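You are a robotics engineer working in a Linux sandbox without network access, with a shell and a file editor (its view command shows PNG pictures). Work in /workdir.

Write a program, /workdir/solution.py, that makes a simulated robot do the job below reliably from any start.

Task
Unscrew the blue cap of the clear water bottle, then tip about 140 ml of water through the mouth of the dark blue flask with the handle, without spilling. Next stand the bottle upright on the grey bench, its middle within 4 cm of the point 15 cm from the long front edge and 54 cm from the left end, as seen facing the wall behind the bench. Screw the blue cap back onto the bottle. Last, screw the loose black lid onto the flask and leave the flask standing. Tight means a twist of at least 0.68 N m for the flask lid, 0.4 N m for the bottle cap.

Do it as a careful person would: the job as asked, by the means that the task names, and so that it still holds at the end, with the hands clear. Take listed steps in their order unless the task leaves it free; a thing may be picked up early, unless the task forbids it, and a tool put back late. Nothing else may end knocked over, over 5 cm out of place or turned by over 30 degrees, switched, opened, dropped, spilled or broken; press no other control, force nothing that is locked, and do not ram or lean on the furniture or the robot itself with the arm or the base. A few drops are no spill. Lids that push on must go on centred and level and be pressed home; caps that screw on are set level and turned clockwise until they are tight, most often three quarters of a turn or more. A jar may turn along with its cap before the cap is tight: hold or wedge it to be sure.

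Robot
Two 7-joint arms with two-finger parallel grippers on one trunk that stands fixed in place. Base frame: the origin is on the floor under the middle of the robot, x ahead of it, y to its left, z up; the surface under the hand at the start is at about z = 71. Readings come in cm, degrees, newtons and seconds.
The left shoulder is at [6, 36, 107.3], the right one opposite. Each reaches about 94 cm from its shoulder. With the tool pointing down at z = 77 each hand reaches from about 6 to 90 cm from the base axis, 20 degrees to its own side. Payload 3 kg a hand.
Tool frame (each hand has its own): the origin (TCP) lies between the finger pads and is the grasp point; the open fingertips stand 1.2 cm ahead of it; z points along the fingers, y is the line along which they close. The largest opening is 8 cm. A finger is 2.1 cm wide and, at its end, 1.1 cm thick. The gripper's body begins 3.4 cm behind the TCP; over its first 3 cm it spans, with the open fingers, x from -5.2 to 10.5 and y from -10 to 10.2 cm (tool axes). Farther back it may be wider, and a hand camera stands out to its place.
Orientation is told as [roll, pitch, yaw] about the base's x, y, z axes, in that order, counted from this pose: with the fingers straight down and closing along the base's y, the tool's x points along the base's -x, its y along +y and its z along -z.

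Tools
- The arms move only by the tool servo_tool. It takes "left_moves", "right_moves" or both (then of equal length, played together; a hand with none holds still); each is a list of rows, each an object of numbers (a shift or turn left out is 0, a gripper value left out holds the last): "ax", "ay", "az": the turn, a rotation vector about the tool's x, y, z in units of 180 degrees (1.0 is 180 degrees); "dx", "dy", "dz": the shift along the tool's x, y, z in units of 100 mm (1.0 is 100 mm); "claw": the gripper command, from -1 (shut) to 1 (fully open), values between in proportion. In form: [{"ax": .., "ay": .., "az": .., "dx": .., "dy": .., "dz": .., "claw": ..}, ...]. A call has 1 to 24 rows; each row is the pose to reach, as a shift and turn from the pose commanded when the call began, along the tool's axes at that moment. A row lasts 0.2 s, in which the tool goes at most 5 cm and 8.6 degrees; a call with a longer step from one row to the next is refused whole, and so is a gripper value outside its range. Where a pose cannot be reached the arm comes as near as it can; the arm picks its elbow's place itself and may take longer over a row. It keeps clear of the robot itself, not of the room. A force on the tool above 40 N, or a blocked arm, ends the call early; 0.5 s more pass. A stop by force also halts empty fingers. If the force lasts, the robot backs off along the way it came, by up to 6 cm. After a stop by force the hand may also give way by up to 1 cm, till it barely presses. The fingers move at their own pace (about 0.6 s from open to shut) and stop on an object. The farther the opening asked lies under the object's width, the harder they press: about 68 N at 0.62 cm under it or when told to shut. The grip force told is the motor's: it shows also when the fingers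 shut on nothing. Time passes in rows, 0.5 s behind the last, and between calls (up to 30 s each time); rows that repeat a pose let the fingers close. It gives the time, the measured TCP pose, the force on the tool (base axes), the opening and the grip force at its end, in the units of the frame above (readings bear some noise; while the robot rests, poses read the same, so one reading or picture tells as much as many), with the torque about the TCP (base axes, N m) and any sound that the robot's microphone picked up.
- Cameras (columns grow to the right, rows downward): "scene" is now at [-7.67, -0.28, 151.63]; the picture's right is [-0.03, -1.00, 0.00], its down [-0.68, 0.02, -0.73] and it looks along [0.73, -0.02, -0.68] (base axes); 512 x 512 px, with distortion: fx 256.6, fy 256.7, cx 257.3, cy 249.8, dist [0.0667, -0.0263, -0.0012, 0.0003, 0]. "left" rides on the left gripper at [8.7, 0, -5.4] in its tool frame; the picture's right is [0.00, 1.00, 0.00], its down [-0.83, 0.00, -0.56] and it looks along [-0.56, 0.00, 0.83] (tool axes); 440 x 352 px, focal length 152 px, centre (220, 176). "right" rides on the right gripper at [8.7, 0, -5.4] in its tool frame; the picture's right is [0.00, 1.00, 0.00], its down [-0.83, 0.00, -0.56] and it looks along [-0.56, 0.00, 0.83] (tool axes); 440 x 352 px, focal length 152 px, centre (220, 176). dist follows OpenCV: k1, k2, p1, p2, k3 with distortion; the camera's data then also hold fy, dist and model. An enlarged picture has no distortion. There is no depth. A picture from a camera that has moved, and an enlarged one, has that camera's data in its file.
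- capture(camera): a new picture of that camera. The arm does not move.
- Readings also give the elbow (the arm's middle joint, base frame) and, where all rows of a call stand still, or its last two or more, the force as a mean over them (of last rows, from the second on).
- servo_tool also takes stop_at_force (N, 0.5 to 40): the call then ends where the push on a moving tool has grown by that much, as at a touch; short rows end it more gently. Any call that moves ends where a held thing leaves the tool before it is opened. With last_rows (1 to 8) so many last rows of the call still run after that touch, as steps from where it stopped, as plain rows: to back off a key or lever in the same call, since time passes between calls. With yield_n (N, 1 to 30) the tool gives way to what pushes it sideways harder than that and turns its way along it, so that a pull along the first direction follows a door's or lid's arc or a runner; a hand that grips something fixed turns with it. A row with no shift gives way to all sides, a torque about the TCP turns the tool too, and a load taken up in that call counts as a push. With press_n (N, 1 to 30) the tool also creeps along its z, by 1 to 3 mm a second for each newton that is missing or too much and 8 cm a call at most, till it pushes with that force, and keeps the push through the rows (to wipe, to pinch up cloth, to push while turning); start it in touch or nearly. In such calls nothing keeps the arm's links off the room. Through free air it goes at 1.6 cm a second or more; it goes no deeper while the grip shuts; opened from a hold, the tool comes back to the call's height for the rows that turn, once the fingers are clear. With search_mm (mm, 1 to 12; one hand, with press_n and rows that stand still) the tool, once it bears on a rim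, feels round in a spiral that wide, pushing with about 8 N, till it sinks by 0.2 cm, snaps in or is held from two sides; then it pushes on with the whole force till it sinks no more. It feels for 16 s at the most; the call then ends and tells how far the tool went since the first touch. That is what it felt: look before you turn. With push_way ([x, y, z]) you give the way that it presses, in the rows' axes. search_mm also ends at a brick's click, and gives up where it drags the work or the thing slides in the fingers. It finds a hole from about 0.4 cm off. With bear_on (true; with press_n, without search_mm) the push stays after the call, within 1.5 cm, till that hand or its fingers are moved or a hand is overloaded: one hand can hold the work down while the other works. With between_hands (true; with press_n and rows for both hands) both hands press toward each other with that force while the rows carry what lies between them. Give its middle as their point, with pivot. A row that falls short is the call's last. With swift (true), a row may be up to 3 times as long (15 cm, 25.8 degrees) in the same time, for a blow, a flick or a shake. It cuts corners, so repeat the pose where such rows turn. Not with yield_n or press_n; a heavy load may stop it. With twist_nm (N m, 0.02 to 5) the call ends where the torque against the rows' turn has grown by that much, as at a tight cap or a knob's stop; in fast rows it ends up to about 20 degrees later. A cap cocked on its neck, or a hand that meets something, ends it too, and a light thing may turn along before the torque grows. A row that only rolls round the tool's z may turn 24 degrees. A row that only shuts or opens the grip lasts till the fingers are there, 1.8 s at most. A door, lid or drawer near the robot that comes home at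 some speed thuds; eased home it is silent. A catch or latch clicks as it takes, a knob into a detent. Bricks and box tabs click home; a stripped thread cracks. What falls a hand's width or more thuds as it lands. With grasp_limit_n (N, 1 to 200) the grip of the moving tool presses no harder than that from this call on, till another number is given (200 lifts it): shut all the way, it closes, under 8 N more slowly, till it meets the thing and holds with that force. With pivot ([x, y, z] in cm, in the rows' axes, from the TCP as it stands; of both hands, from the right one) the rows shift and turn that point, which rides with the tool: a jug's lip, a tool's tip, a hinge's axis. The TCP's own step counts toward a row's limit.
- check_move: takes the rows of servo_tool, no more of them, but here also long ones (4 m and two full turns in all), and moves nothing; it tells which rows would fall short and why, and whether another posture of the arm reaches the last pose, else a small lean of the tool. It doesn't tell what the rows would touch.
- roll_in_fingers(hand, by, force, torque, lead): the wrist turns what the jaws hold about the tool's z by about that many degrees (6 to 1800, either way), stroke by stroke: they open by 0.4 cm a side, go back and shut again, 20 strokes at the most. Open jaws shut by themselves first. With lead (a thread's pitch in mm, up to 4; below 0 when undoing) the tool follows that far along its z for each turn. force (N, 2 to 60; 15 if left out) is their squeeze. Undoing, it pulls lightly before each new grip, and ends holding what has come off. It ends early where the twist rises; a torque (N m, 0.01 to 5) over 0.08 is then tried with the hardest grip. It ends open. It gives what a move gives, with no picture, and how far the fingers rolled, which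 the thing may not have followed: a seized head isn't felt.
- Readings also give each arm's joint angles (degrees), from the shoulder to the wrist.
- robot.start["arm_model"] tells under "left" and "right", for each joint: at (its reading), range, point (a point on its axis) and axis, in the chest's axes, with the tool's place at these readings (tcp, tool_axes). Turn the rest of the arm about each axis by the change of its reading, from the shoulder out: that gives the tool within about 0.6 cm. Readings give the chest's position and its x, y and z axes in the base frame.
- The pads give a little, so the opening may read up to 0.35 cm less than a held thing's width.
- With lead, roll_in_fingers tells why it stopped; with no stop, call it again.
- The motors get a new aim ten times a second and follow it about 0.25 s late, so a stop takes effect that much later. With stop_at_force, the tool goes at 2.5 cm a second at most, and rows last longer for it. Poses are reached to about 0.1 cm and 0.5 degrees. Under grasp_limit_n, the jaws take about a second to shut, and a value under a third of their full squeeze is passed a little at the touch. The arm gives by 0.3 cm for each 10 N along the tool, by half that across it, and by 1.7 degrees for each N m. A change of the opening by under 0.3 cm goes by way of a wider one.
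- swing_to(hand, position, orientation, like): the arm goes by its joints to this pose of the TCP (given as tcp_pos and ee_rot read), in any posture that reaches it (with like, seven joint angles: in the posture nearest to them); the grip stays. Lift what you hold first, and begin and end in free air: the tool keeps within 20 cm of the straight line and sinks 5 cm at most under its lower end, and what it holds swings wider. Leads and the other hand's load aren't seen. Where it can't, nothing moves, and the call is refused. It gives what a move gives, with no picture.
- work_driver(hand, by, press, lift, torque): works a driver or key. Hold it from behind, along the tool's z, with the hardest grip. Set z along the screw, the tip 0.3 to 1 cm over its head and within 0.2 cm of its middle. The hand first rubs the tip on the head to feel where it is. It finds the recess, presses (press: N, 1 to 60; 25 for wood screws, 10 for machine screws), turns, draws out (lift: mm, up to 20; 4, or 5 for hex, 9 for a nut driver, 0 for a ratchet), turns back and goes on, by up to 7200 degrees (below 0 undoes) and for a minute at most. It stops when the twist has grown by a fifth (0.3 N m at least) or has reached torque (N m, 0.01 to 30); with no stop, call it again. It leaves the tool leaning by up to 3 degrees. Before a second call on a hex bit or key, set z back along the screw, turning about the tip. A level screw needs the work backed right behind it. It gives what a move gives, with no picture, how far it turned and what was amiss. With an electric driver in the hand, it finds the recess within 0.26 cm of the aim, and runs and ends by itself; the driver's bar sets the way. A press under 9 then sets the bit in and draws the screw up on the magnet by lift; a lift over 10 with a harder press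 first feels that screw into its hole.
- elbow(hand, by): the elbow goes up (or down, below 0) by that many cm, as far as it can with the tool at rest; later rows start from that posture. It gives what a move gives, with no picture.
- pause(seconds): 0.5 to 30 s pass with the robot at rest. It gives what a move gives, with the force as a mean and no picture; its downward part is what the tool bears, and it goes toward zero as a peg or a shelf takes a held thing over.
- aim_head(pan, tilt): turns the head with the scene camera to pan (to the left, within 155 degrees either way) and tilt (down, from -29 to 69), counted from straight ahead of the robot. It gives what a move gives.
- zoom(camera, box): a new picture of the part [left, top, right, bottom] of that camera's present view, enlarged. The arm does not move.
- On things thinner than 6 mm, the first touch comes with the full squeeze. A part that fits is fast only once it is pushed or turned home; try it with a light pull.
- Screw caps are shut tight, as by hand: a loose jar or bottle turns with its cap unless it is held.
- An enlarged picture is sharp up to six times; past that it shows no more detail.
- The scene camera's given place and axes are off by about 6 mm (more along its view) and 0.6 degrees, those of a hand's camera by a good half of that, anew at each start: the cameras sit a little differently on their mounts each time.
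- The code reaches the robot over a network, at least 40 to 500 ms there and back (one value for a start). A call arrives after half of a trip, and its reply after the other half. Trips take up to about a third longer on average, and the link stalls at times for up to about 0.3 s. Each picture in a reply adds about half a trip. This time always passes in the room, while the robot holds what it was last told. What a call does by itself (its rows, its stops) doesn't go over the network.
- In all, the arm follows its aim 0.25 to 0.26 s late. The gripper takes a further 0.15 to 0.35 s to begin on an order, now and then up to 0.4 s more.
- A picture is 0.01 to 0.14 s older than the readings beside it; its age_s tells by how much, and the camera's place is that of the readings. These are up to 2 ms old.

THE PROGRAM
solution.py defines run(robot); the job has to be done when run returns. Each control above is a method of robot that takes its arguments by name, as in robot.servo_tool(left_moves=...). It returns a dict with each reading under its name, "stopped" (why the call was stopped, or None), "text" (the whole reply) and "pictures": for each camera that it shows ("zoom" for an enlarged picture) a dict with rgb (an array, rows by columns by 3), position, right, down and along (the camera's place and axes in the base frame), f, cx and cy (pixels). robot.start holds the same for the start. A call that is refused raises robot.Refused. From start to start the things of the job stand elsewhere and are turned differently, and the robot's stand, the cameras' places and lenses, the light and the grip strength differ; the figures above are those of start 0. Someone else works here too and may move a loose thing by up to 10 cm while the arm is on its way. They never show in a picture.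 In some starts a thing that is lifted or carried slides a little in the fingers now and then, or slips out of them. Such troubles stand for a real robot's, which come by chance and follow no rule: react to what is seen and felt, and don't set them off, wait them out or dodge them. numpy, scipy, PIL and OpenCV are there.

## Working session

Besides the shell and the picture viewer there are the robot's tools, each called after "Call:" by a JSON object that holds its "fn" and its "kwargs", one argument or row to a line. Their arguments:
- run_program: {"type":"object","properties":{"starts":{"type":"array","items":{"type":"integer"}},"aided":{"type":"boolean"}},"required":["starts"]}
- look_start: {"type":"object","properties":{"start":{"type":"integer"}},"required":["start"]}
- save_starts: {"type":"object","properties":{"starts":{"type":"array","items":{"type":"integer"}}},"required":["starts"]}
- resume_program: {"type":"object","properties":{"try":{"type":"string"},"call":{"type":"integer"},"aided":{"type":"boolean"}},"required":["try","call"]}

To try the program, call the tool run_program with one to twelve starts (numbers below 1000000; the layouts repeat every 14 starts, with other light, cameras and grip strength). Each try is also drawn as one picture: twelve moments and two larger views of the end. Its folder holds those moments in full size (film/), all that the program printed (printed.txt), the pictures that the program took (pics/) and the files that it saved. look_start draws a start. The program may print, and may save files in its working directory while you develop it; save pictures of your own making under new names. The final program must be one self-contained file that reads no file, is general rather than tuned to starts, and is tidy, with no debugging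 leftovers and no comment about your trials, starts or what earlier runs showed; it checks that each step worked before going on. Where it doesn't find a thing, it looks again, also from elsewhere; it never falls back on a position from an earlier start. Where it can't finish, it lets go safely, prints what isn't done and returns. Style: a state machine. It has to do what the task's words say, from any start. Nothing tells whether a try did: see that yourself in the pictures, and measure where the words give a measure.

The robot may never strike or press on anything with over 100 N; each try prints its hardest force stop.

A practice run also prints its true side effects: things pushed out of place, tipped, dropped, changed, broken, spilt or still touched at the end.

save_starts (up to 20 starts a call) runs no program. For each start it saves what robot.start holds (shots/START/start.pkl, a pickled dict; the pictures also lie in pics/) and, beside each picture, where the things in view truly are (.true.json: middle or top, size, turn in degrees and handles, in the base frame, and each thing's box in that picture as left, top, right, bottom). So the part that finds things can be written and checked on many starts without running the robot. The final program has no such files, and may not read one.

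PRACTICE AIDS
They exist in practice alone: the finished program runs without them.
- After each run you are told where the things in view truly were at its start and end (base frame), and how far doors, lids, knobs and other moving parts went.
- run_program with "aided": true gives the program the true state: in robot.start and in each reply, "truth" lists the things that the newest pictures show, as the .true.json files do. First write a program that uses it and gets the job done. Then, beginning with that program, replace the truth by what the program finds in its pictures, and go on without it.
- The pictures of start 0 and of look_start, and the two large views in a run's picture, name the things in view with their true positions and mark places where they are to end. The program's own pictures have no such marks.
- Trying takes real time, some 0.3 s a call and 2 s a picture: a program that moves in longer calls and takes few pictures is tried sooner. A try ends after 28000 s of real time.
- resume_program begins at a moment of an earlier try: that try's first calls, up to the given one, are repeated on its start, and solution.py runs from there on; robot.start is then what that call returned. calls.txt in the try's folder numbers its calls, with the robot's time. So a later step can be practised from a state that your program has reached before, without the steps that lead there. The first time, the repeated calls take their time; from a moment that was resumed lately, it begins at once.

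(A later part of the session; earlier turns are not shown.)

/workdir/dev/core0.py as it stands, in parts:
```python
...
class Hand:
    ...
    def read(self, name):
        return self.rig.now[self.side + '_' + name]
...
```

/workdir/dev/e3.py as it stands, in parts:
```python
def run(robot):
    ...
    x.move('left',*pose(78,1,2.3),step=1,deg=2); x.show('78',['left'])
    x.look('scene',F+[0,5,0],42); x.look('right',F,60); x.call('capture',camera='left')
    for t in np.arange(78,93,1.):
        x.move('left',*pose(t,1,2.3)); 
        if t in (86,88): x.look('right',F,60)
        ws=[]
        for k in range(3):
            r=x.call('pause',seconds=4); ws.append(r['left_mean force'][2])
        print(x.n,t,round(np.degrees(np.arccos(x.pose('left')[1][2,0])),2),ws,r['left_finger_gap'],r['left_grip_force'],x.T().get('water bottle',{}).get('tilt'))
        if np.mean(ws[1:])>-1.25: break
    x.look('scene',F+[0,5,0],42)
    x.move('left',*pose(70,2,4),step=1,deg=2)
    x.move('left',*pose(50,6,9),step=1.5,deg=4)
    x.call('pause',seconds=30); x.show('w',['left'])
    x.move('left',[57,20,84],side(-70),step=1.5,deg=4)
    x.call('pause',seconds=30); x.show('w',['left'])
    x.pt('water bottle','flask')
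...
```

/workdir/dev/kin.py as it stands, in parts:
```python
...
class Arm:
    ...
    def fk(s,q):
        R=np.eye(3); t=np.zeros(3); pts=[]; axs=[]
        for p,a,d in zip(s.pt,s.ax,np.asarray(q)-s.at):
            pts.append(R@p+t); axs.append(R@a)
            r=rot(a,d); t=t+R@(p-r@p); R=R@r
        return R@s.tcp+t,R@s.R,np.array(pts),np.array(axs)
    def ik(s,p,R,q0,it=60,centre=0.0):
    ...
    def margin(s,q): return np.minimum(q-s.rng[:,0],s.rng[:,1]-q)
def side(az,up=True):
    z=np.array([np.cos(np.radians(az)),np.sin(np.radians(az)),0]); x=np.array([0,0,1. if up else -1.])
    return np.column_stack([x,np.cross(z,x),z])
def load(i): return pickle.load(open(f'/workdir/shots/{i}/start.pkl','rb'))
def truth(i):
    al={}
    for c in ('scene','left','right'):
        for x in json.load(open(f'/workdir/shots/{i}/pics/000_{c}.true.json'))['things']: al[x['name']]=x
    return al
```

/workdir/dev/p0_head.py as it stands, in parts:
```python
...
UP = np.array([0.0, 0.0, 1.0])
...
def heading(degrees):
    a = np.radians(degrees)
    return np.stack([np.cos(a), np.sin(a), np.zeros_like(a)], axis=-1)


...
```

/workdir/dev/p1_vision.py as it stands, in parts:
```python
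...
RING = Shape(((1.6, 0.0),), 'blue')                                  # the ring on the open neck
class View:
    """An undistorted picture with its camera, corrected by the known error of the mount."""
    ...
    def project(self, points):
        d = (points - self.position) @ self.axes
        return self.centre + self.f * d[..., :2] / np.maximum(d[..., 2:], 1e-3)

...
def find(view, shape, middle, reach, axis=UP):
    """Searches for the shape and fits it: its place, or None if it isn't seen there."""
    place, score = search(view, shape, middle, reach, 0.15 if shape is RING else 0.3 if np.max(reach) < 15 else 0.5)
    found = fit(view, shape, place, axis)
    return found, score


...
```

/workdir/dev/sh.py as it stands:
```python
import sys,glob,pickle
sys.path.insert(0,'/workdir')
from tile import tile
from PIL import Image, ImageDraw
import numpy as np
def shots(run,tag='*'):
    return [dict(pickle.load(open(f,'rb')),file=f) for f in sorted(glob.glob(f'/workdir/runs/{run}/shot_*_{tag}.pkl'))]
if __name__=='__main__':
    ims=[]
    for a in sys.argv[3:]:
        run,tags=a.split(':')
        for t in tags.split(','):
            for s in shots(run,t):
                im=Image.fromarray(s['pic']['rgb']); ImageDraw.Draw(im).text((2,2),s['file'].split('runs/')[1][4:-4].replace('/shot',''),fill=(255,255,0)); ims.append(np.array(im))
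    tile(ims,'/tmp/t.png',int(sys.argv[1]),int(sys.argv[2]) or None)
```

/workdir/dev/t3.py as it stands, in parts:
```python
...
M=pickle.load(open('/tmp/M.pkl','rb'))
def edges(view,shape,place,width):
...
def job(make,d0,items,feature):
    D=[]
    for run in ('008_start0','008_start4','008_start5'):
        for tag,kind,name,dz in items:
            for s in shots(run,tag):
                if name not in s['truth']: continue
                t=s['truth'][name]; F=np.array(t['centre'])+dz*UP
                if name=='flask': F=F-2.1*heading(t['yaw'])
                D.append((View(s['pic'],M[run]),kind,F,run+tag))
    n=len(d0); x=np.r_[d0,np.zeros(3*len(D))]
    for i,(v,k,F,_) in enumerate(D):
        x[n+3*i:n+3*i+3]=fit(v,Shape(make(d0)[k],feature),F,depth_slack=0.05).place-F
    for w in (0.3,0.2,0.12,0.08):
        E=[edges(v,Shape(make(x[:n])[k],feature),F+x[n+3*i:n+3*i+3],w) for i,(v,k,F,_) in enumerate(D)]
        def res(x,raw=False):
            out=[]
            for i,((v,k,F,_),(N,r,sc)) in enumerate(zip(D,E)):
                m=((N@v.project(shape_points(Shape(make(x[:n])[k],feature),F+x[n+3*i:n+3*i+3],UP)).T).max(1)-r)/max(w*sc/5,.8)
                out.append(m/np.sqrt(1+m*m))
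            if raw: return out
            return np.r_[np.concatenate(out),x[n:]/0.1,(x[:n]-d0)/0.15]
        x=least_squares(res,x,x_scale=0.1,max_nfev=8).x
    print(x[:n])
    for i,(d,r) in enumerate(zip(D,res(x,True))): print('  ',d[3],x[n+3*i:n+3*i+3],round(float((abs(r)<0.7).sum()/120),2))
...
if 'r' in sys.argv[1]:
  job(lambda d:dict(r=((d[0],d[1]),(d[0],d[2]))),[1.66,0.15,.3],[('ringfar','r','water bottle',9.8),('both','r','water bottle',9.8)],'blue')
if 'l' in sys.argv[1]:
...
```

View /tmp/t.png

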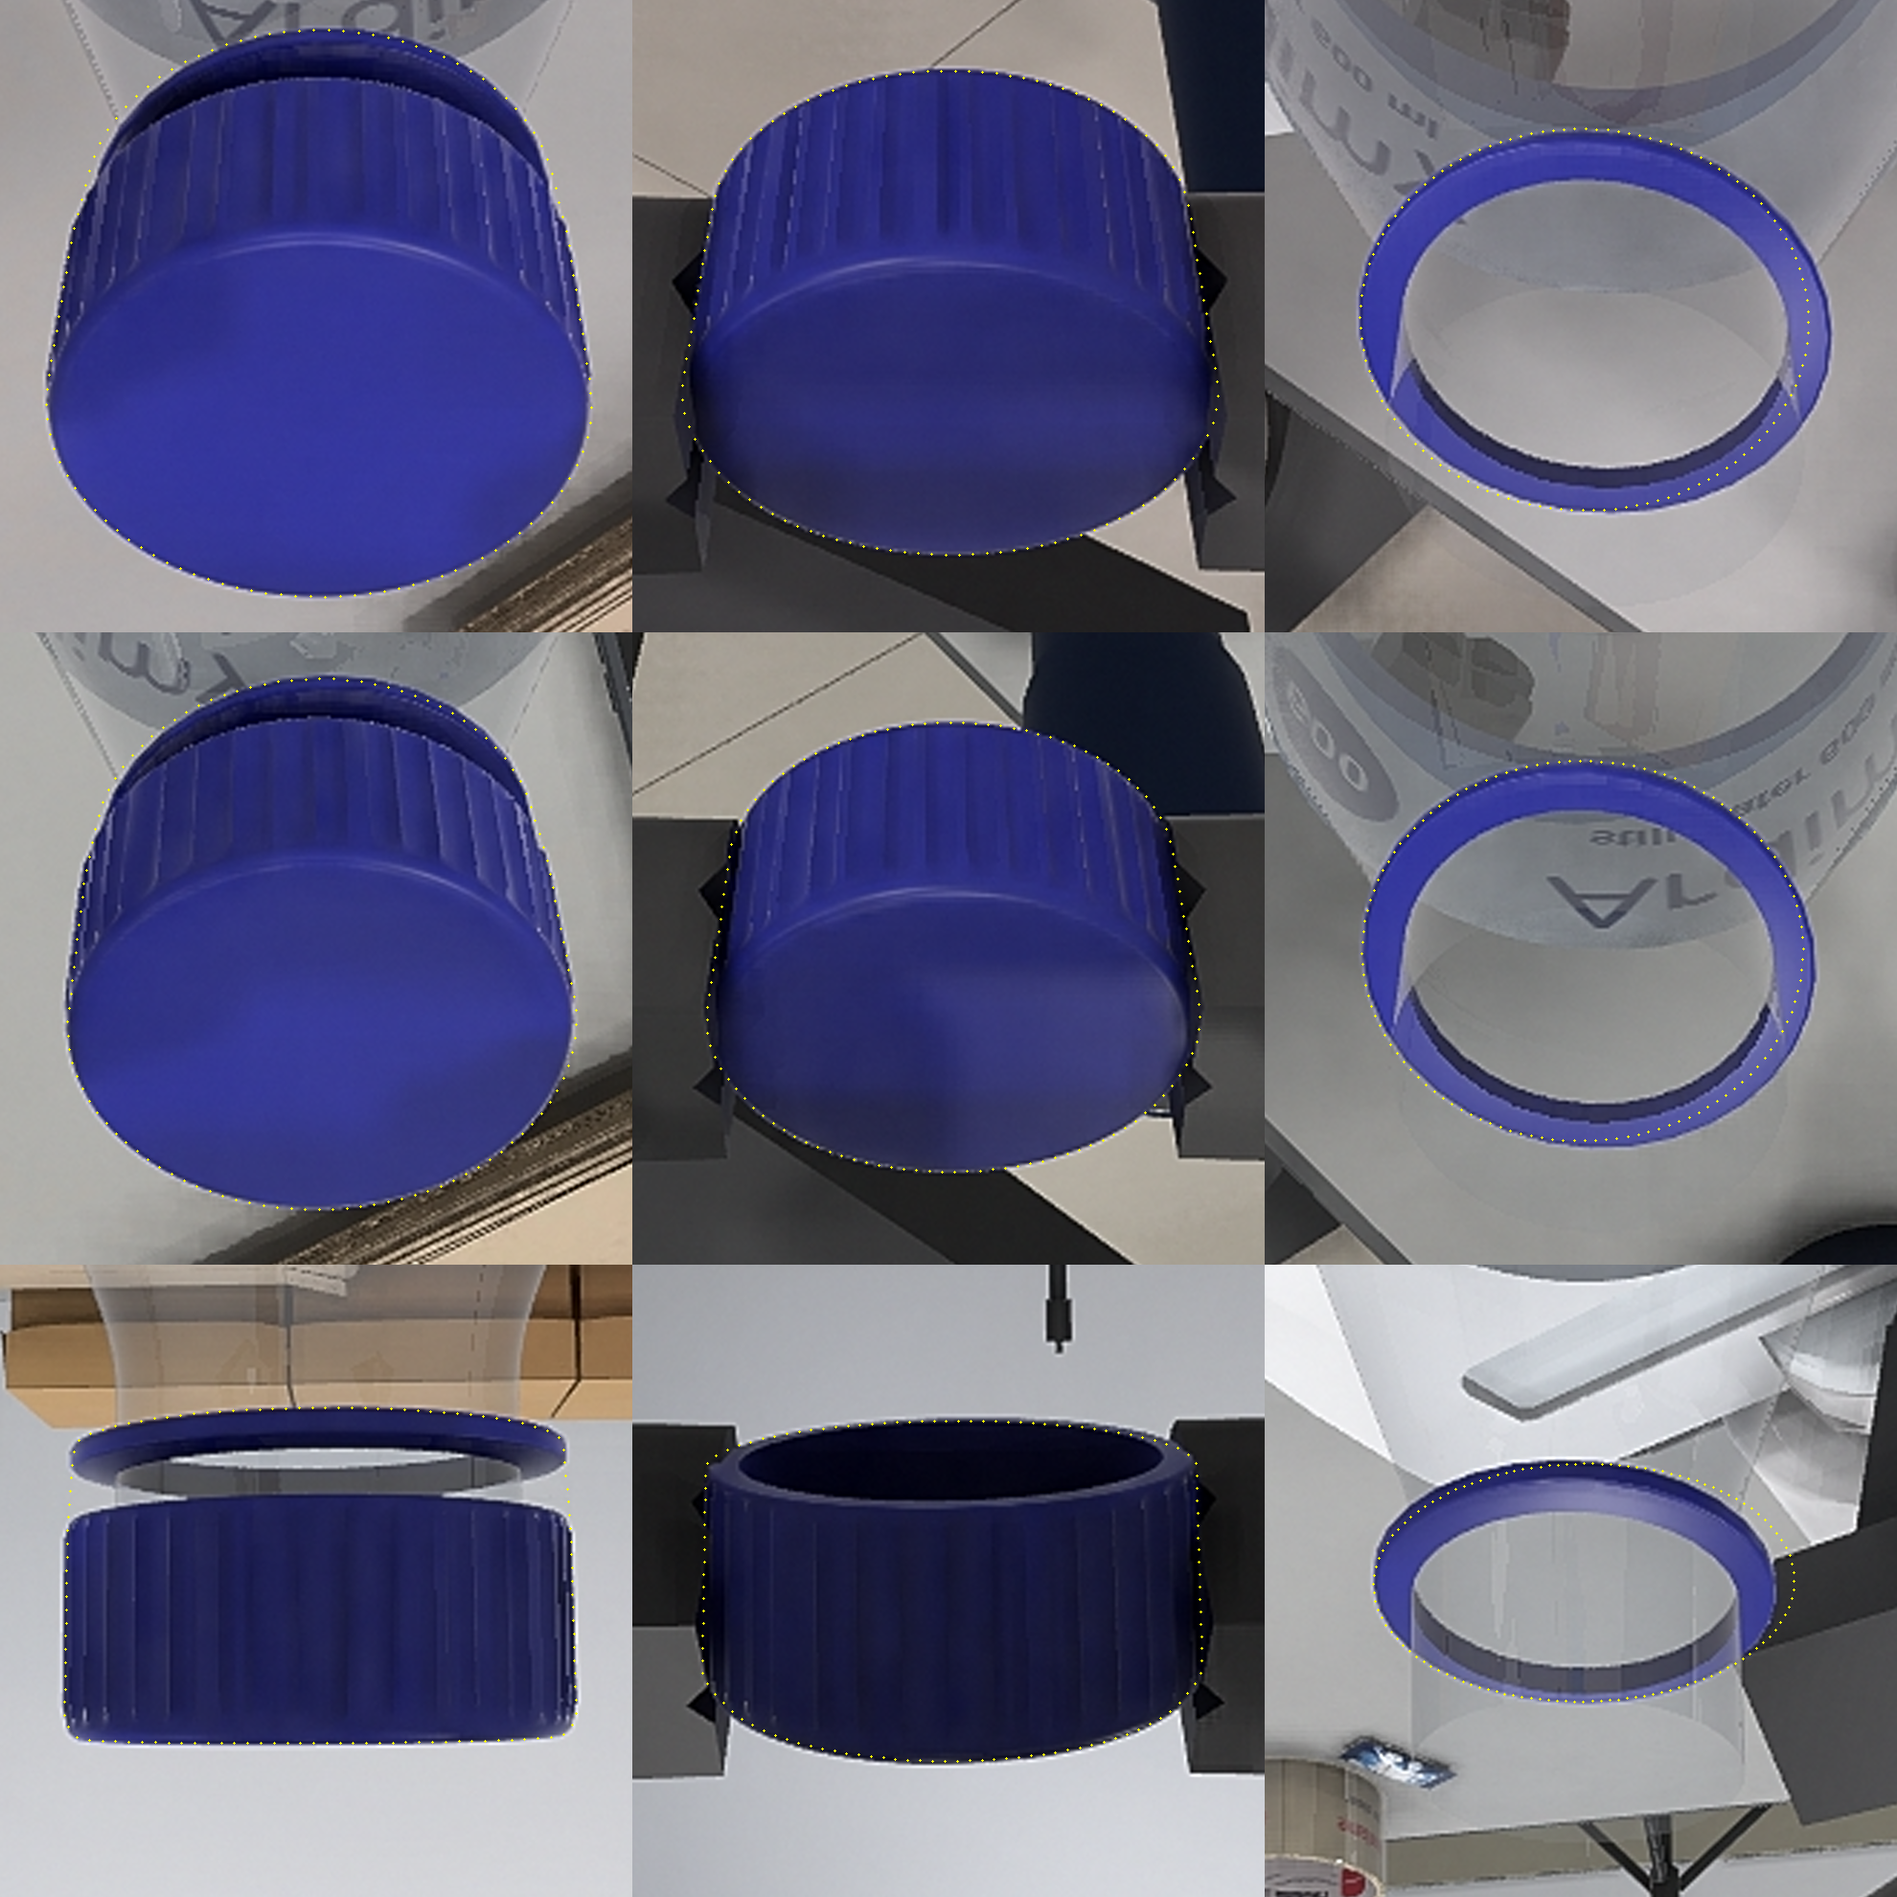

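```bash
cd /workdir/dev; cat > t5.py <<'E'
exec(open('t3.py').read().split("def job")[0])
for run in ('008_start0','008_start4','008_start5'):
  for tag in ('ringfar',):
    for s in shots(run,tag):
        v=View(s['pic'],M[run]); t=s['truth']['water bottle']; F=np.array(t['centre'])+10.0*UP
        f,_=find(v,RING,F,1); N,r,sc=edges(v,RING,f.place,0.3)
        a=np.radians(np.arange(0,360,2))[:,None]
        def pts(x):
            e=x[3]*np.cos(a)*heading(x[5])+x[4]*np.sin(a)*heading(x[5]+90)
            return np.r_[F+x[:3]+e+x[6]*UP,F+x[:3]+e-x[6]*UP]
        def res(x):
            m=((N@v.project(pts(x)).T).max(1)-r)
            return np.r_[m/np.sqrt(1+m*m),x[:3]/0.15,(x[6]-.06)/0.02]
        x=least_squares(res,[0,0,0,1.55,1.65,20,.06],x_scale=[.1]*5+[10,.1]).x
        print(run,x,np.abs(res(x)).mean(),s['now']['left_finger_gap'],s['now']['left_grip_force'],t['size'])
E
python3 t5.py
```

```text
008_start0 [ 0.122  0.084 -0.093  1.475  1.624 22.514  0.057] 0.2333700992699392 5.7 35.9 [6.5, 6.5, 23.0]
008_start4 [-0.025  0.033 -0.007  1.536  1.639 22.32   0.058] 0.20554374084510377 5.9 41.0 [6.5, 6.5, 23.0]
008_start5 [ 0.053  0.072  0.132  1.472  1.578 28.464  0.054] 0.2263322934343737 5.8 36.8 [6.5, 6.5, 23.0]
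```

```bash
cd /workdir/dev; cat > k3.py <<'E'
from kin import *
np.set_printoptions(precision=1,suppress=True,linewidth=170)
def heading(d): return np.array([np.cos(np.radians(d)),np.sin(np.radians(d)),0])
for i in range(14):
    T=truth(i); f=np.array(T['bench front']['top']); b=np.array(T['water bottle']['centre'])-f; t=T['flask']; F=np.array(t['centre'])-2.1*heading(t['yaw'])-f
    s=load(i)
    print(i,f[:2],'bottle',b[:2],'to goal %.1f'%np.linalg.norm(b[:2]-[2,16]),'flask',F[:2],t['yaw'],'apart %.1f'%np.linalg.norm((b-F)[:2]),s['left_tcp_pos'],s['right_tcp_pos'])
s=load(0); A=Arm(s,'left'); print(A.rng.T)
def path(q,p0,R0,p1,R1,n=20,roll=None):
    w=Rot.from_matrix(R0.T@R1).as_rotvec() if roll is None else np.array([0,0,np.radians(roll)])
    worst=0
    for k in range(1,n+1):
        q,e,a=A.ik(p0+(p1-p0)*k/n,R0@Rot.from_rotvec(w*k/n).as_matrix(),q,it=25,centre=0.1); worst=max(worst,e+a)
    return q,worst
for f in [(60,-1),(55,4),(50,9),(75,4),(60,9)]:
  for az in (-50,-60,-70):
    f3=np.array([*f,0.]); W=f3+[-6,-4,83.5]; G=f3+[2,16,81]
    q,_=path(A.at,A.tcp,A.R,G+[-4,12,25],side(-70)); q,_=path(q,G+[-4,12,25],side(-70),G,side(-70)); qb=q
    P=W-10*heading(az)+[0,0,25]
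    q,e0=path(q,G,side(-70),P,side(az)); q,e1=path(q,P,side(az),P,side(az,False),roll=180); q,e2=path(q,P,side(az,False),P-[0,0,25],side(az,False)); q1=q; q,e3=path(q,P-[0,0,25],side(az,False),W,side(az,False))
    pts=A.fk(q)[2]
    print(f,az,np.round([e0,e1,e2,e3],1),q1.round(),q.round(),'margin',A.margin(q1).min().round(),A.margin(q).min().round(),'wrist z',pts[4:,2])
E
python3 k3.py
```

```text
0 [60. -1.] bottle [ 5.5 17.9] to goal 4.0 flask [-9.9  4. ] 13.0 apart 20.8 [50.22, 30.69, 115.59] [63.72, -22.48, 116.23]
1 [60. -1.] bottle [-4.7 16.5] to goal 6.7 flask [ 5.2 -2.7] 5.0 apart 21.6 [50.15, 21.17, 118.43] [60.02, -24.24, 118.9]
2 [55.  4.] bottle [-3.6 14.8] to goal 5.7 flask [-3.3 -4.4] 164.0 apart 19.2 [57.76, 39.1, 115.32] [52.93, -10.33, 117.7]
3 [55.  4.] bottle [ 6.1 14.4] to goal 4.4 flask [-6.   1.1] -83.0 apart 18.0 [45.29, 33.17, 121.74] [58.77, -11.69, 118.5]
4 [50.  9.] bottle [-0.9 15.4] to goal 3.0 flask [ 1.4 -4.7] 140.0 apart 20.3 [48.72, 32.36, 120.12] [40.63, -6.03, 111.39]
5 [75.  4.] bottle [-8.6 16.5] to goal 10.6 flask [ 3.1 -1.3] -105.0 apart 21.3 [44.41, 28.27, 117.57] [54.96, -13.78, 117.43]
6 [55.  4.] bottle [ 5.1 16.2] to goal 3.1 flask [ 7.9 -7.7] 117.0 apart 24.0 [43.05, 28.64, 116.35] [51.97, -18.92, 114.03]
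7 [75.  4.] bottle [-6.7 16.7] to goal 8.7 flask [-2.6  1.1] -21.0 apart 16.2 [44.47, 32.33, 115.6] [64.09, -17.45, 111.34]
8 [60.  9.] bottle [-5.8 16. ] to goal 7.8 flask [0.7 1.5] -170.0 apart 15.9 [44.47, 33.68, 117.83] [52.12, -7.95, 118.99]
9 [55.  9.] bottle [-8.1 15.2] to goal 10.1 flask [10.6 -0.6] 69.0 apart 24.5 [46.42, 32.32, 115.97] [67.27, -16.42, 115.91]
10 [60.  4.] bottle [ 3.7 14.1] to goal 2.5 flask [12.7 -2.5] -173.0 apart 18.9 [57.26, 38.02, 115.55] [65.46, -15.93, 115.58]
11 [55.  4.] bottle [-6.4 14.7] to goal 8.5 flask [-6.6 -7.8] -127.0 apart 22.5 [55.7, 26.79, 116.88] [64.2, -19.28, 115.72]
12 [55.  4.] bottle [-0.6 16.8] to goal 2.7 flask [ 6.5 -5.6] 99.0 apart 23.5 [44.93, 32.21, 121.77] [51.82, -16.85, 116.09]
13 [60.  4.] bottle [-7.  17.6] to goal 9.1 flask [-10.1  -9.2] 14.0 apart 27.0 [53.76, 24.21, 120.05] [64.35, -17.49, 112.71]
[[-164.  -99. -164.    6. -164.  -33. -209.]
 [ 164.   99.  164.  174.  164.  179.  119.]]
(60, -1) -50 [0.  0.  7.6 7.5] [-128.  -32.  163.  147.  163.   90. -171.] [-127.  -38.  163.  130.  163.   78. -169.] margin 1.0 1.0 wrist z [92.5 92.5 83.6]
(60, -1) -60 [0. 0. 0. 0.] [   5.   34.   17.  142.  139.   80. -183.] [  14.   40.   17.  126.  146.   71. -181.] margin 25.0 18.0 wrist z [92.3 92.3 83.5]
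(60, -1) -70 [0. 0. 0. 0.] [  -5.   37.   22.  136.  122.   74. -179.] [  12.   41.   17.  123.  132.   70. -175.] margin 30.0 32.0 wrist z [92.3 92.3 83.5]
(55, 4) -50 [0. 0. 0. 0.] [   4.   30.   18.  157.  150.   90. -190.] [   7.   35.   23.  141.  157.   80. -190.] margin 14.0 7.0 wrist z [92.2 92.2 83.5]
(55, 4) -60 [0. 0. 0. 0.] [  19.   29.   -1.  153.  139.   92. -181.] [  15.   34.   13.  139.  145.   80. -182.] margin 21.0 19.0 wrist z [92.3 92.3 83.5]
(55, 4) -70 [0. 0. 0. 0.] [  11.   31.    1.  147.  122.   88. -178.] [  18.   34.    7.  136.  133.   81. -176.] margin 27.0 31.0 wrist z [92.3 92.3 83.5]
(50, 9) -50 [4.5 3.4 8.8 0. ] [  20.   28.   -1.  167.  149.  103. -187.] [   4.   32.   21.  153.  153.   87. -191.] margin 7.0 11.0 wrist z [92.1 92.1 83.5]
(50, 9) -60 [0.7 0.2 0.  0. ] [  35.   29.  -20.  163.  137.  105. -180.] [  17.   30.    7.  151.  143.   88. -183.] margin 11.0 21.0 wrist z [92.3 92.3 83.5]
(50, 9) -70 [0. 0. 0. 0.] [  35.   32.  -26.  157.  122.  104. -178.] [  28.   31.   -6.  148.  133.   91. -176.] margin 17.0 26.0 wrist z [92.3 92.3 83.5]
(75, 4) -50 [0. 0. 0. 0.] [  -4.   41.   20.  125.  140.   70. -180.] [   4.   50.   21.  106.  143.   60. -178.] margin 24.0 21.0 wrist z [92.3 92.3 83.5]
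(75, 4) -60 [0. 0. 0. 0.] [ -17.   47.   30.  118.  120.   62. -175.] [  -2.   53.   26.  103.  127.   57. -172.] margin 34.0 37.0 wrist z [92.2 92.2 83.5]
(75, 4) -70 [0. 0. 0. 0.] [ -32.   59.   45.  111.   94.   50. -167.] [ -12.   59.   36.   98.  106.   52. -165.] margin 40.0 40.0 wrist z [92.  92.  83.5]
(60, 9) -50 [0. 0. 0. 0.] [   7.   29.    6.  153.  143.   90. -183.] [   6.   35.   16.  138.  149.   78. -184.] margin 21.0 15.0 wrist z [92.3 92.3 83.5]
(60, 9) -60 [0. 0. 0. 0.] [   6.   30.    2.  147.  127.   88. -179.] [  10.   35.    9.  135.  137.   79. -177.] margin 27.0 27.0 wrist z [92.3 92.3 83.5]
(60, 9) -70 [0. 0. 0. 0.] [ -12.   34.   14.  140.  110.   80. -176.] [   3.   37.   13.  131.  122.   77. -174.] margin 33.0 35.0 wrist z [92.3 92.3 83.5]
```

```bash
cd /workdir; cat runs/008_start4/printed.txt | cut -c1-230 | sed -n '1,400p' | grep -v "^[0-9]* view" | head -90; ls runs/008_start4 | head -8; ls runs/008_start4/pics | head -5; cat runs/008_start4/pics/$(ls runs/008_start4/pics | grep json | sed -n 3p) | head -c 700
```

```text
6 park l t 7.6 real 14 [44.3, 43.52, 109.92] yaw -250 F [0.5, -0.2, 0.0] T [-0.04, 0.0, -0.01] gap 7.99 0.1 [-16  -8 -27 145  70 103  41]
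flask plan (29.9, 0, -60, -110, 110.0, np.float64(7.629199463631341))
30 flask grip r t 44.2 real 70 [51.32, 4.24, 86.91] yaw -18 F [-0.1, 0.26, -0.1] T [0.0, -0.03, 0.02] gap 6.57 35.6 [ 16  29  27 115 -20  41  73] ([49.8, 5.5, 79.5], [71.0, 88.0], 140.0, 0)
33 lifted r t 48.4 real 78 [51.38, 4.25, 87.56] yaw -18 F [-0.13, 0.02, -2.47] T [-0.03, -0.02, -0.01] gap 6.57 36.1 [ 15  28  27 114 -19  42  72] ([49.9, 5.6, 80.2], [71.7, 88.7], 140.0, 0)
34 carried r t 52.3 real 87 [43.97, 4.96, 87.76] yaw -268 F [0.2, 0.8, -2.8] T [0.02, -0.02, -0.01] gap 6.57 35.6 [ -3  29  50 124 -34  42 -21] ([43.2, 3.0, 80.4], [71.8, 88.9], -110.0, 0)
  # 35 servo_tool STOP stopped in row 1 (right hand): the force on the tool changed by as much as was asked; the commanded pose now lies on the row's line, as far along as the tool got
  # 35 servo_tool ["stopped in row 1 (right hand): the force on the tool changed by as much as was asked; the commanded pose now lies on the row's line, as far along as the tool got"]
35 down r t 53.8 real 89 [44.01, 4.94, 86.91] yaw -269 F [-0.1, 0.0, -2.9] T [0.05, -0.02, 0.04] gap 6.57 35.9 [ -2  30  49 124 -35  42 -21] ([43.3, 3.0, 79.6], [71.0, 88.1], -110.0, 1)
38 flask put r t 56.8 real 94 [43.96, 5.0, 99.01] yaw -268 F [-0.4, 0.5, -0.8] T [0.04, 0.01, 0.01] gap 7.98 0.0 [-13  15  63 122 -17  53 -32] ([43.3, 2.9, 79.5], [71.0, 88.0], -110.0, 0)
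43 bottle l t 64.7 real 107 [49.08, 24.5, 81.11] yaw -250 F [-0.01, -0.06, -0.1] T [0.0, -0.01, -0.03] gap 5.9 40.4 [ -6  37  -6 140 100  93   4] ([49.1, 24.4, 82.5], [71.0, 94.0], -83.0, 0)
45 weigh l t 72.6 real 124 [49.01, 24.51, 82.02] yaw -250 F [0.11, 0.05, -2.58] T [-0.04, 0.01, 0.02] gap 5.9 41.1 [ -6  35  -6 140 100  93   5] ([49.1, 24.4, 83.4], [71.9, 94.9], -83.0, 0)
  # 47 servo_tool STOP stopped in row 1 (left hand): the force on the tool changed by as much as was asked; the commanded pose now lies on the row's line, as far along as the tool got
  # 47 servo_tool ["stopped in row 1 (left hand): the force on the tool changed by as much as was asked; the commanded pose now lies on the row's line, as far along as the tool got"]
47 put l t 75.3 real 132 [52.02, 25.23, 81.12] yaw -250 F [-0.2, -0.2, -2.4] T [0.01, 0.01, -0.03] gap 5.9 41.1 [ -6  38  -6 135 100  93   7] ([52.1, 25.1, 82.5], [71.0, 94.0], -83.0, 0)
stroke 0 -37.0345832583345 232.9654167416655
54 cap r t 85.5 real 159 [52.15, 25.26, 94.22] yaw -37 F [-1.18, -0.78, 0.53] T [-0.09, 0.11, -0.05] gap 3.12 59.2 [ 37  52  27  62 -22  70 100] ([52.1, 25.3, 93.7], [93.0, 94.4], -83.0, 0)
57 ccw 270 r t 92.4 real 185 [52.13, 25.12, 94.51] yaw -127 F [-1.5, -0.3, 0.3] T [0.01, 0.04, -0.06] gap 3.12 59.1 [  22   64   60   61  -53   80 -161] ([52.1, 25.1, 94.0], [93.2, 94.7], -173.0, 0)
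63 ccw 330 r t 103.7 real 220 [52.16, 25.14, 94.55] yaw 23 F [0.1, 1.0, -0.5] T [-0.02, 0.02, 0.0] gap 3.11 57.8 [ 32  54  35  63 -29  71  42] ([52.1, 25.1, 94.2], [93.4, 94.9], -108.0, 1)
64 off r t 105.3 real 226 [52.12, 25.16, 96.56] yaw 23 F [-0.2, 0.5, 0.5] T [0.01, 0.04, -0.02] gap 3.11 58.7 [ 33  52  35  62 -28  73  41] ([52.1, 25.1, 96.2], [95.4, 96.9], -108.0, 1)
71 over r t 115.1 real 263 [51.99, 25.03, 96.11] yaw -127 F [-0.2, 0.1, 0.0] T [-0.02, -0.06, 0.0] gap 3.11 59.0 [  22   63   60   61  -51   80 -161] ([52.1, 25.1, 95.7], [95.0, 96.4], 102.0, 0) ([52.0, 25.2, 82.5], [71.0, 94.0], 
  # 72 servo_tool STOP stopped in row 8 (right hand): the force on the tool changed by as much as was asked; the commanded pose now lies on the row's line, as far along as the tool got
  # 72 servo_tool ["stopped in row 8 (right hand): the force on the tool changed by as much as was asked; the commanded pose now lies on the row's line, as far along as the tool got"]
72 touch r t 117.9 real 273 [51.96, 25.16, 94.36] yaw -127 F [0.1, 1.1, 0.9] T [-0.09, 0.07, 0.0] gap 3.11 58.9 [  22   64   59   62  -52   79 -161] ([52.0, 25.2, 94.0], [93.3, 94.7], 102.0, 0)
  # 74 servo_tool STOP stopped in row 23 (right hand): the torque grew by the amount asked; the commanded pose is now the measured one
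  # 74 servo_tool ['stopped in row 23 (right hand): the torque grew by the amount asked; the commanded pose is now the measured one']
74 cw 252 r t 123.7 real 295 [52.05, 25.15, 94.08] yaw -19 F [0.5, 1.4, 0.9] T [-0.03, 0.0, -0.34] gap 3.11 58.3 [ 41  50  20  64 -16  68  79] ([52.0, 25.2, 93.7], [93.0, 94.4], -150.0, 0)
75 tight r t 124.8 real 298 [52.03, 25.14, 94.08] yaw -21 F [0.3, -1.0, 0.6] T [0.02, 0.0, 0.37] gap 3.11 57.9 [ 41  50  20  64 -16  68  80] ([52.0, 25.2, 93.7], [93.0, 94.4], -152.0, 0)
76 tight r t 125.8 real 302 [52.02, 25.14, 94.08] yaw -24 F [0.1, -0.2, -0.2] T [-0.01, 0.01, 0.48] gap 3.11 57.9 [ 41  50  19  64 -16  68  84] ([51.9, 25.2, 93.7], [93.0, 94.4], -155.0, 0)
77 tight r t 126.8 real 306 [52.03, 25.14, 94.07] yaw -27 F [-0.1, -0.5, -0.8] T [-0.03, 0.0, 0.55] gap 3.11 58.0 [ 42  50  18  64 -15  68  87] ([52.0, 25.2, 93.7], [93.0, 94.4], -158.0, 0)
78 tight r t 127.8 real 310 [52.02, 25.14, 94.07] yaw -30 F [-0.1, 0.0, 0.4] T [-0.04, -0.01, 0.63] gap 3.11 58.0 [ 42  50  18  64 -15  68  89] ([52.0, 25.2, 93.7], [93.0, 94.4], -161.0, 0)
78 holder l t 127.8 real 310 [51.94, 25.26, 81.14] yaw -251 F [0.3, -0.1, -0.6] T [0.01, 0.0, -0.64] gap 5.9 40.5 [ -6  39  -6 134  98  93   8]
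79 open r t 129.7 real 316 [52.02, 25.14, 94.07] yaw -30 F [0.33, -0.04, 0.11] T [-0.02, 0.02, -0.01] gap 4.41 0.1 [ 42  50  18  64 -15  68  90] ([52.0, 25.2, 93.7], [93.0, 94.4], -160.0, 0)
89 pre l t 145.7 real 342 [39.61, 15.2, 78.94] yaw -245 F [0.2, -0.3, 0.2] T [0.02, 0.0, 0.0] gap 7.99 0.1 [  5  36   0 155 120  92  -9]
93 hold l t 152.0 real 352 [43.88, 5.12, 76.42] yaw -245 F [0.09, 0.22, 0.19] T [0.01, 0.03, 0.02] gap 5.73 58.8 [ 10  42  10 142 134  84  -8] ([43.3, 2.8, 79.9], [70.9, 88.9], -115.0, 5)
101 lid r t 163.0 real 380 [49.05, -12.79, 73.07] yaw 88 F [0.07, 0.03, -0.1] T [0.01, 0.04, 0.01] gap 6.85 34.3 [ 19  33   7 135 -16  13 -48] ([49.0, -12.9, 72.9], [71.0, 74.7], -90.0, 0)
107 over r t 169.9 real 405 [44.06, 5.13, 96.82] yaw -133 F [-0.9, -0.4, -0.5] T [0.01, -0.01, -0.02] gap 6.85 34.6 [  16   11   32  123   -8   48 -175] ([44.2, 5.2, 96.6], [94.7, 98.5], 49.0, 0) ([43.3, 2.8, 79.9], [70.9, 88.9], 
  # 110 servo_tool STOP stopped in row 4 (right hand): the force on the tool changed by as much as was asked; the commanded pose now lies on the row's line, as far along as the tool got
  # 110 servo_tool ["stopped in row 4 (right hand): the force on the tool changed by as much as was asked; the commanded pose now lies on the row's line, as far along as the tool got"]
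110 touch r t 174.5 real 415 [44.0, 4.59, 90.72] yaw -133 F [-0.3, 0.1, -0.3] T [-0.03, 0.0, -0.01] gap 6.85 34.8 [  17   17   30  125  -13   41 -171] ([44.1, 4.7, 90.5], [88.6, 92.4], 49.0, 0)
113 cw 270 r t 181.9 real 439 [44.11, 4.66, 90.63] yaw -43 F [-1.2, -0.6, 6.2] T [0.21, 0.13, 0.03] gap 6.81 57.5 [ 50  15  -3 126   1  39  89] ([44.0, 4.8, 90.4], [88.5, 92.3], 139.0, 1)
114 open r t 184.1 real 444 [44.09, 4.69, 90.71] yaw -43 F [-0.26, -0.13, 0.01] T [0.03, 0.03, 0.02] gap 8.04 0.0 [ 50  15  -3 126   1  39  89] ([44.0, 4.8, 90.5], [88.6, 92.4], 139.0, 1)
116 shut r t 189.6 real 459 [44.04, 4.5, 90.38] yaw -133 F [-0.33, 0.01, 0.32] T [0.03, 0.05, -0.02] gap 7.11 59.0 [  14   18   33  125  -16   40 -169] ([44.1, 4.6, 90.5], [88.6, 92.4], 139.0, 1)
  # 117 servo_tool STOP stopped in row 11 (right hand): the torque grew by the amount asked; the commanded pose is now the measured one
  # 117 servo_tool ['stopped in row 11 (right hand): the torque grew by the amount asked; the commanded pose is now the measured one']
117 cw 381 r t 192.6 real 469 [43.91, 4.74, 90.19] yaw -244 F [0.6, -0.2, 1.7] T [0.0, 0.08, -0.52] gap 7.11 59.0 [ 28  16  19 125  -6  40 -65] ([44.0, 4.7, 90.3], [88.5, 92.2], 28.0, 0)
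118 tight r t 193.6 real 471 [43.9, 4.72, 90.2] yaw -246 F [0.7, 0.2, 0.2] T [0.01, -0.01, 0.23] gap 7.11 58.4 [ 28  16  18 125  -6  40 -63] ([44.0, 4.6, 90.4], [88.5, 92.2], 26.0, 0)
119 tight r t 194.6 real 474 [43.88, 4.72, 90.31] yaw -248 F [-0.4, -0.5, 1.9] T [0.0, -0.02, 0.57] gap 7.11 58.6 [ 29  16  18 125  -6  40 -61] ([43.9, 4.6, 90.4], [88.5, 92.3], 24.0, 0)
120 tight r t 195.6 real 479 [43.87, 4.74, 90.29] yaw -251 F [0.3, -1.0, 0.9] T [-0.03, 0.0, 0.68] gap 7.11 59.5 [ 29  16  18 125  -6  40 -58] ([43.9, 4.7, 90.4], [88.5, 92.3], 21.0, 0)
121 tight r t 196.6 real 482 [43.87, 4.75, 90.29] yaw -253 F [0.5, -0.3, 2.8] T [0.0, -0.03, 0.83] gap 7.11 58.7 [ 29  16  18 125  -6  40 -56] ([43.9, 4.7, 90.4], [88.5, 92.3], 18.0, 0)
122 tight r t 197.6 real 485 [43.88, 4.72, 90.31] yaw -256 F [0.1, 0.6, 2.6] T [0.05, 0.01, 0.97] gap 7.11 58.0 [ 30  16  17 126  -5  40 -53] ([43.9, 4.6, 90.4], [88.5, 92.3], 16.0, 0)
123 tight r t 198.7 real 488 [43.88, 4.71, 90.3] yaw -259 F [-0.3, -1.0, 3.3] T [0.05, 0.0, 1.09] gap 7.11 58.8 [ 30  16  17 126  -5  39 -51] ([43.9, 4.6, 90.4], [88.5, 92.3], 13.0, 0)
123 holder l t 198.7 real 488 [43.91, 5.05, 76.09] yaw -247 F [-0.2, 0.4, -0.4] T [-0.07, -0.04, -1.05] gap 5.57 49.9 [ 10  43   9 141 131  84  -7]
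124 open r t 200.1 real 491 [43.89, 4.68, 90.19] yaw -261 F [0.1, 0.12, 1.05] T [-0.01, -0.02, 0.03] gap 8.03 0.0 [ 30  16  16 126  -5  40 -48] ([43.9, 4.7, 90.5], [88.6, 92.3], 14.0, 0)
calls.txt
film
film.png
pics
printed.txt
shot_002_scene0.pkl
shot_003_things.pkl
shot_004_corner.pkl
000_left.json
000_left.png
000_right.json
000_right.png
000_scene.json
{"position": [-9.29, -1.28, 149.53], "right": [-0.1765, -0.9843, 0.0], "down": [-0.8325, 0.1493, -0.5335], "along": [0.5251, -0.0942, -0.8458], "f": 245.9, "cx": 257.3, "cy": 249.8, "fy": 246.1, "dist": [0.0667, -0.0263, -0.0012, 0.0003, 0], "model": "radial", "age_s": 0.038}
```

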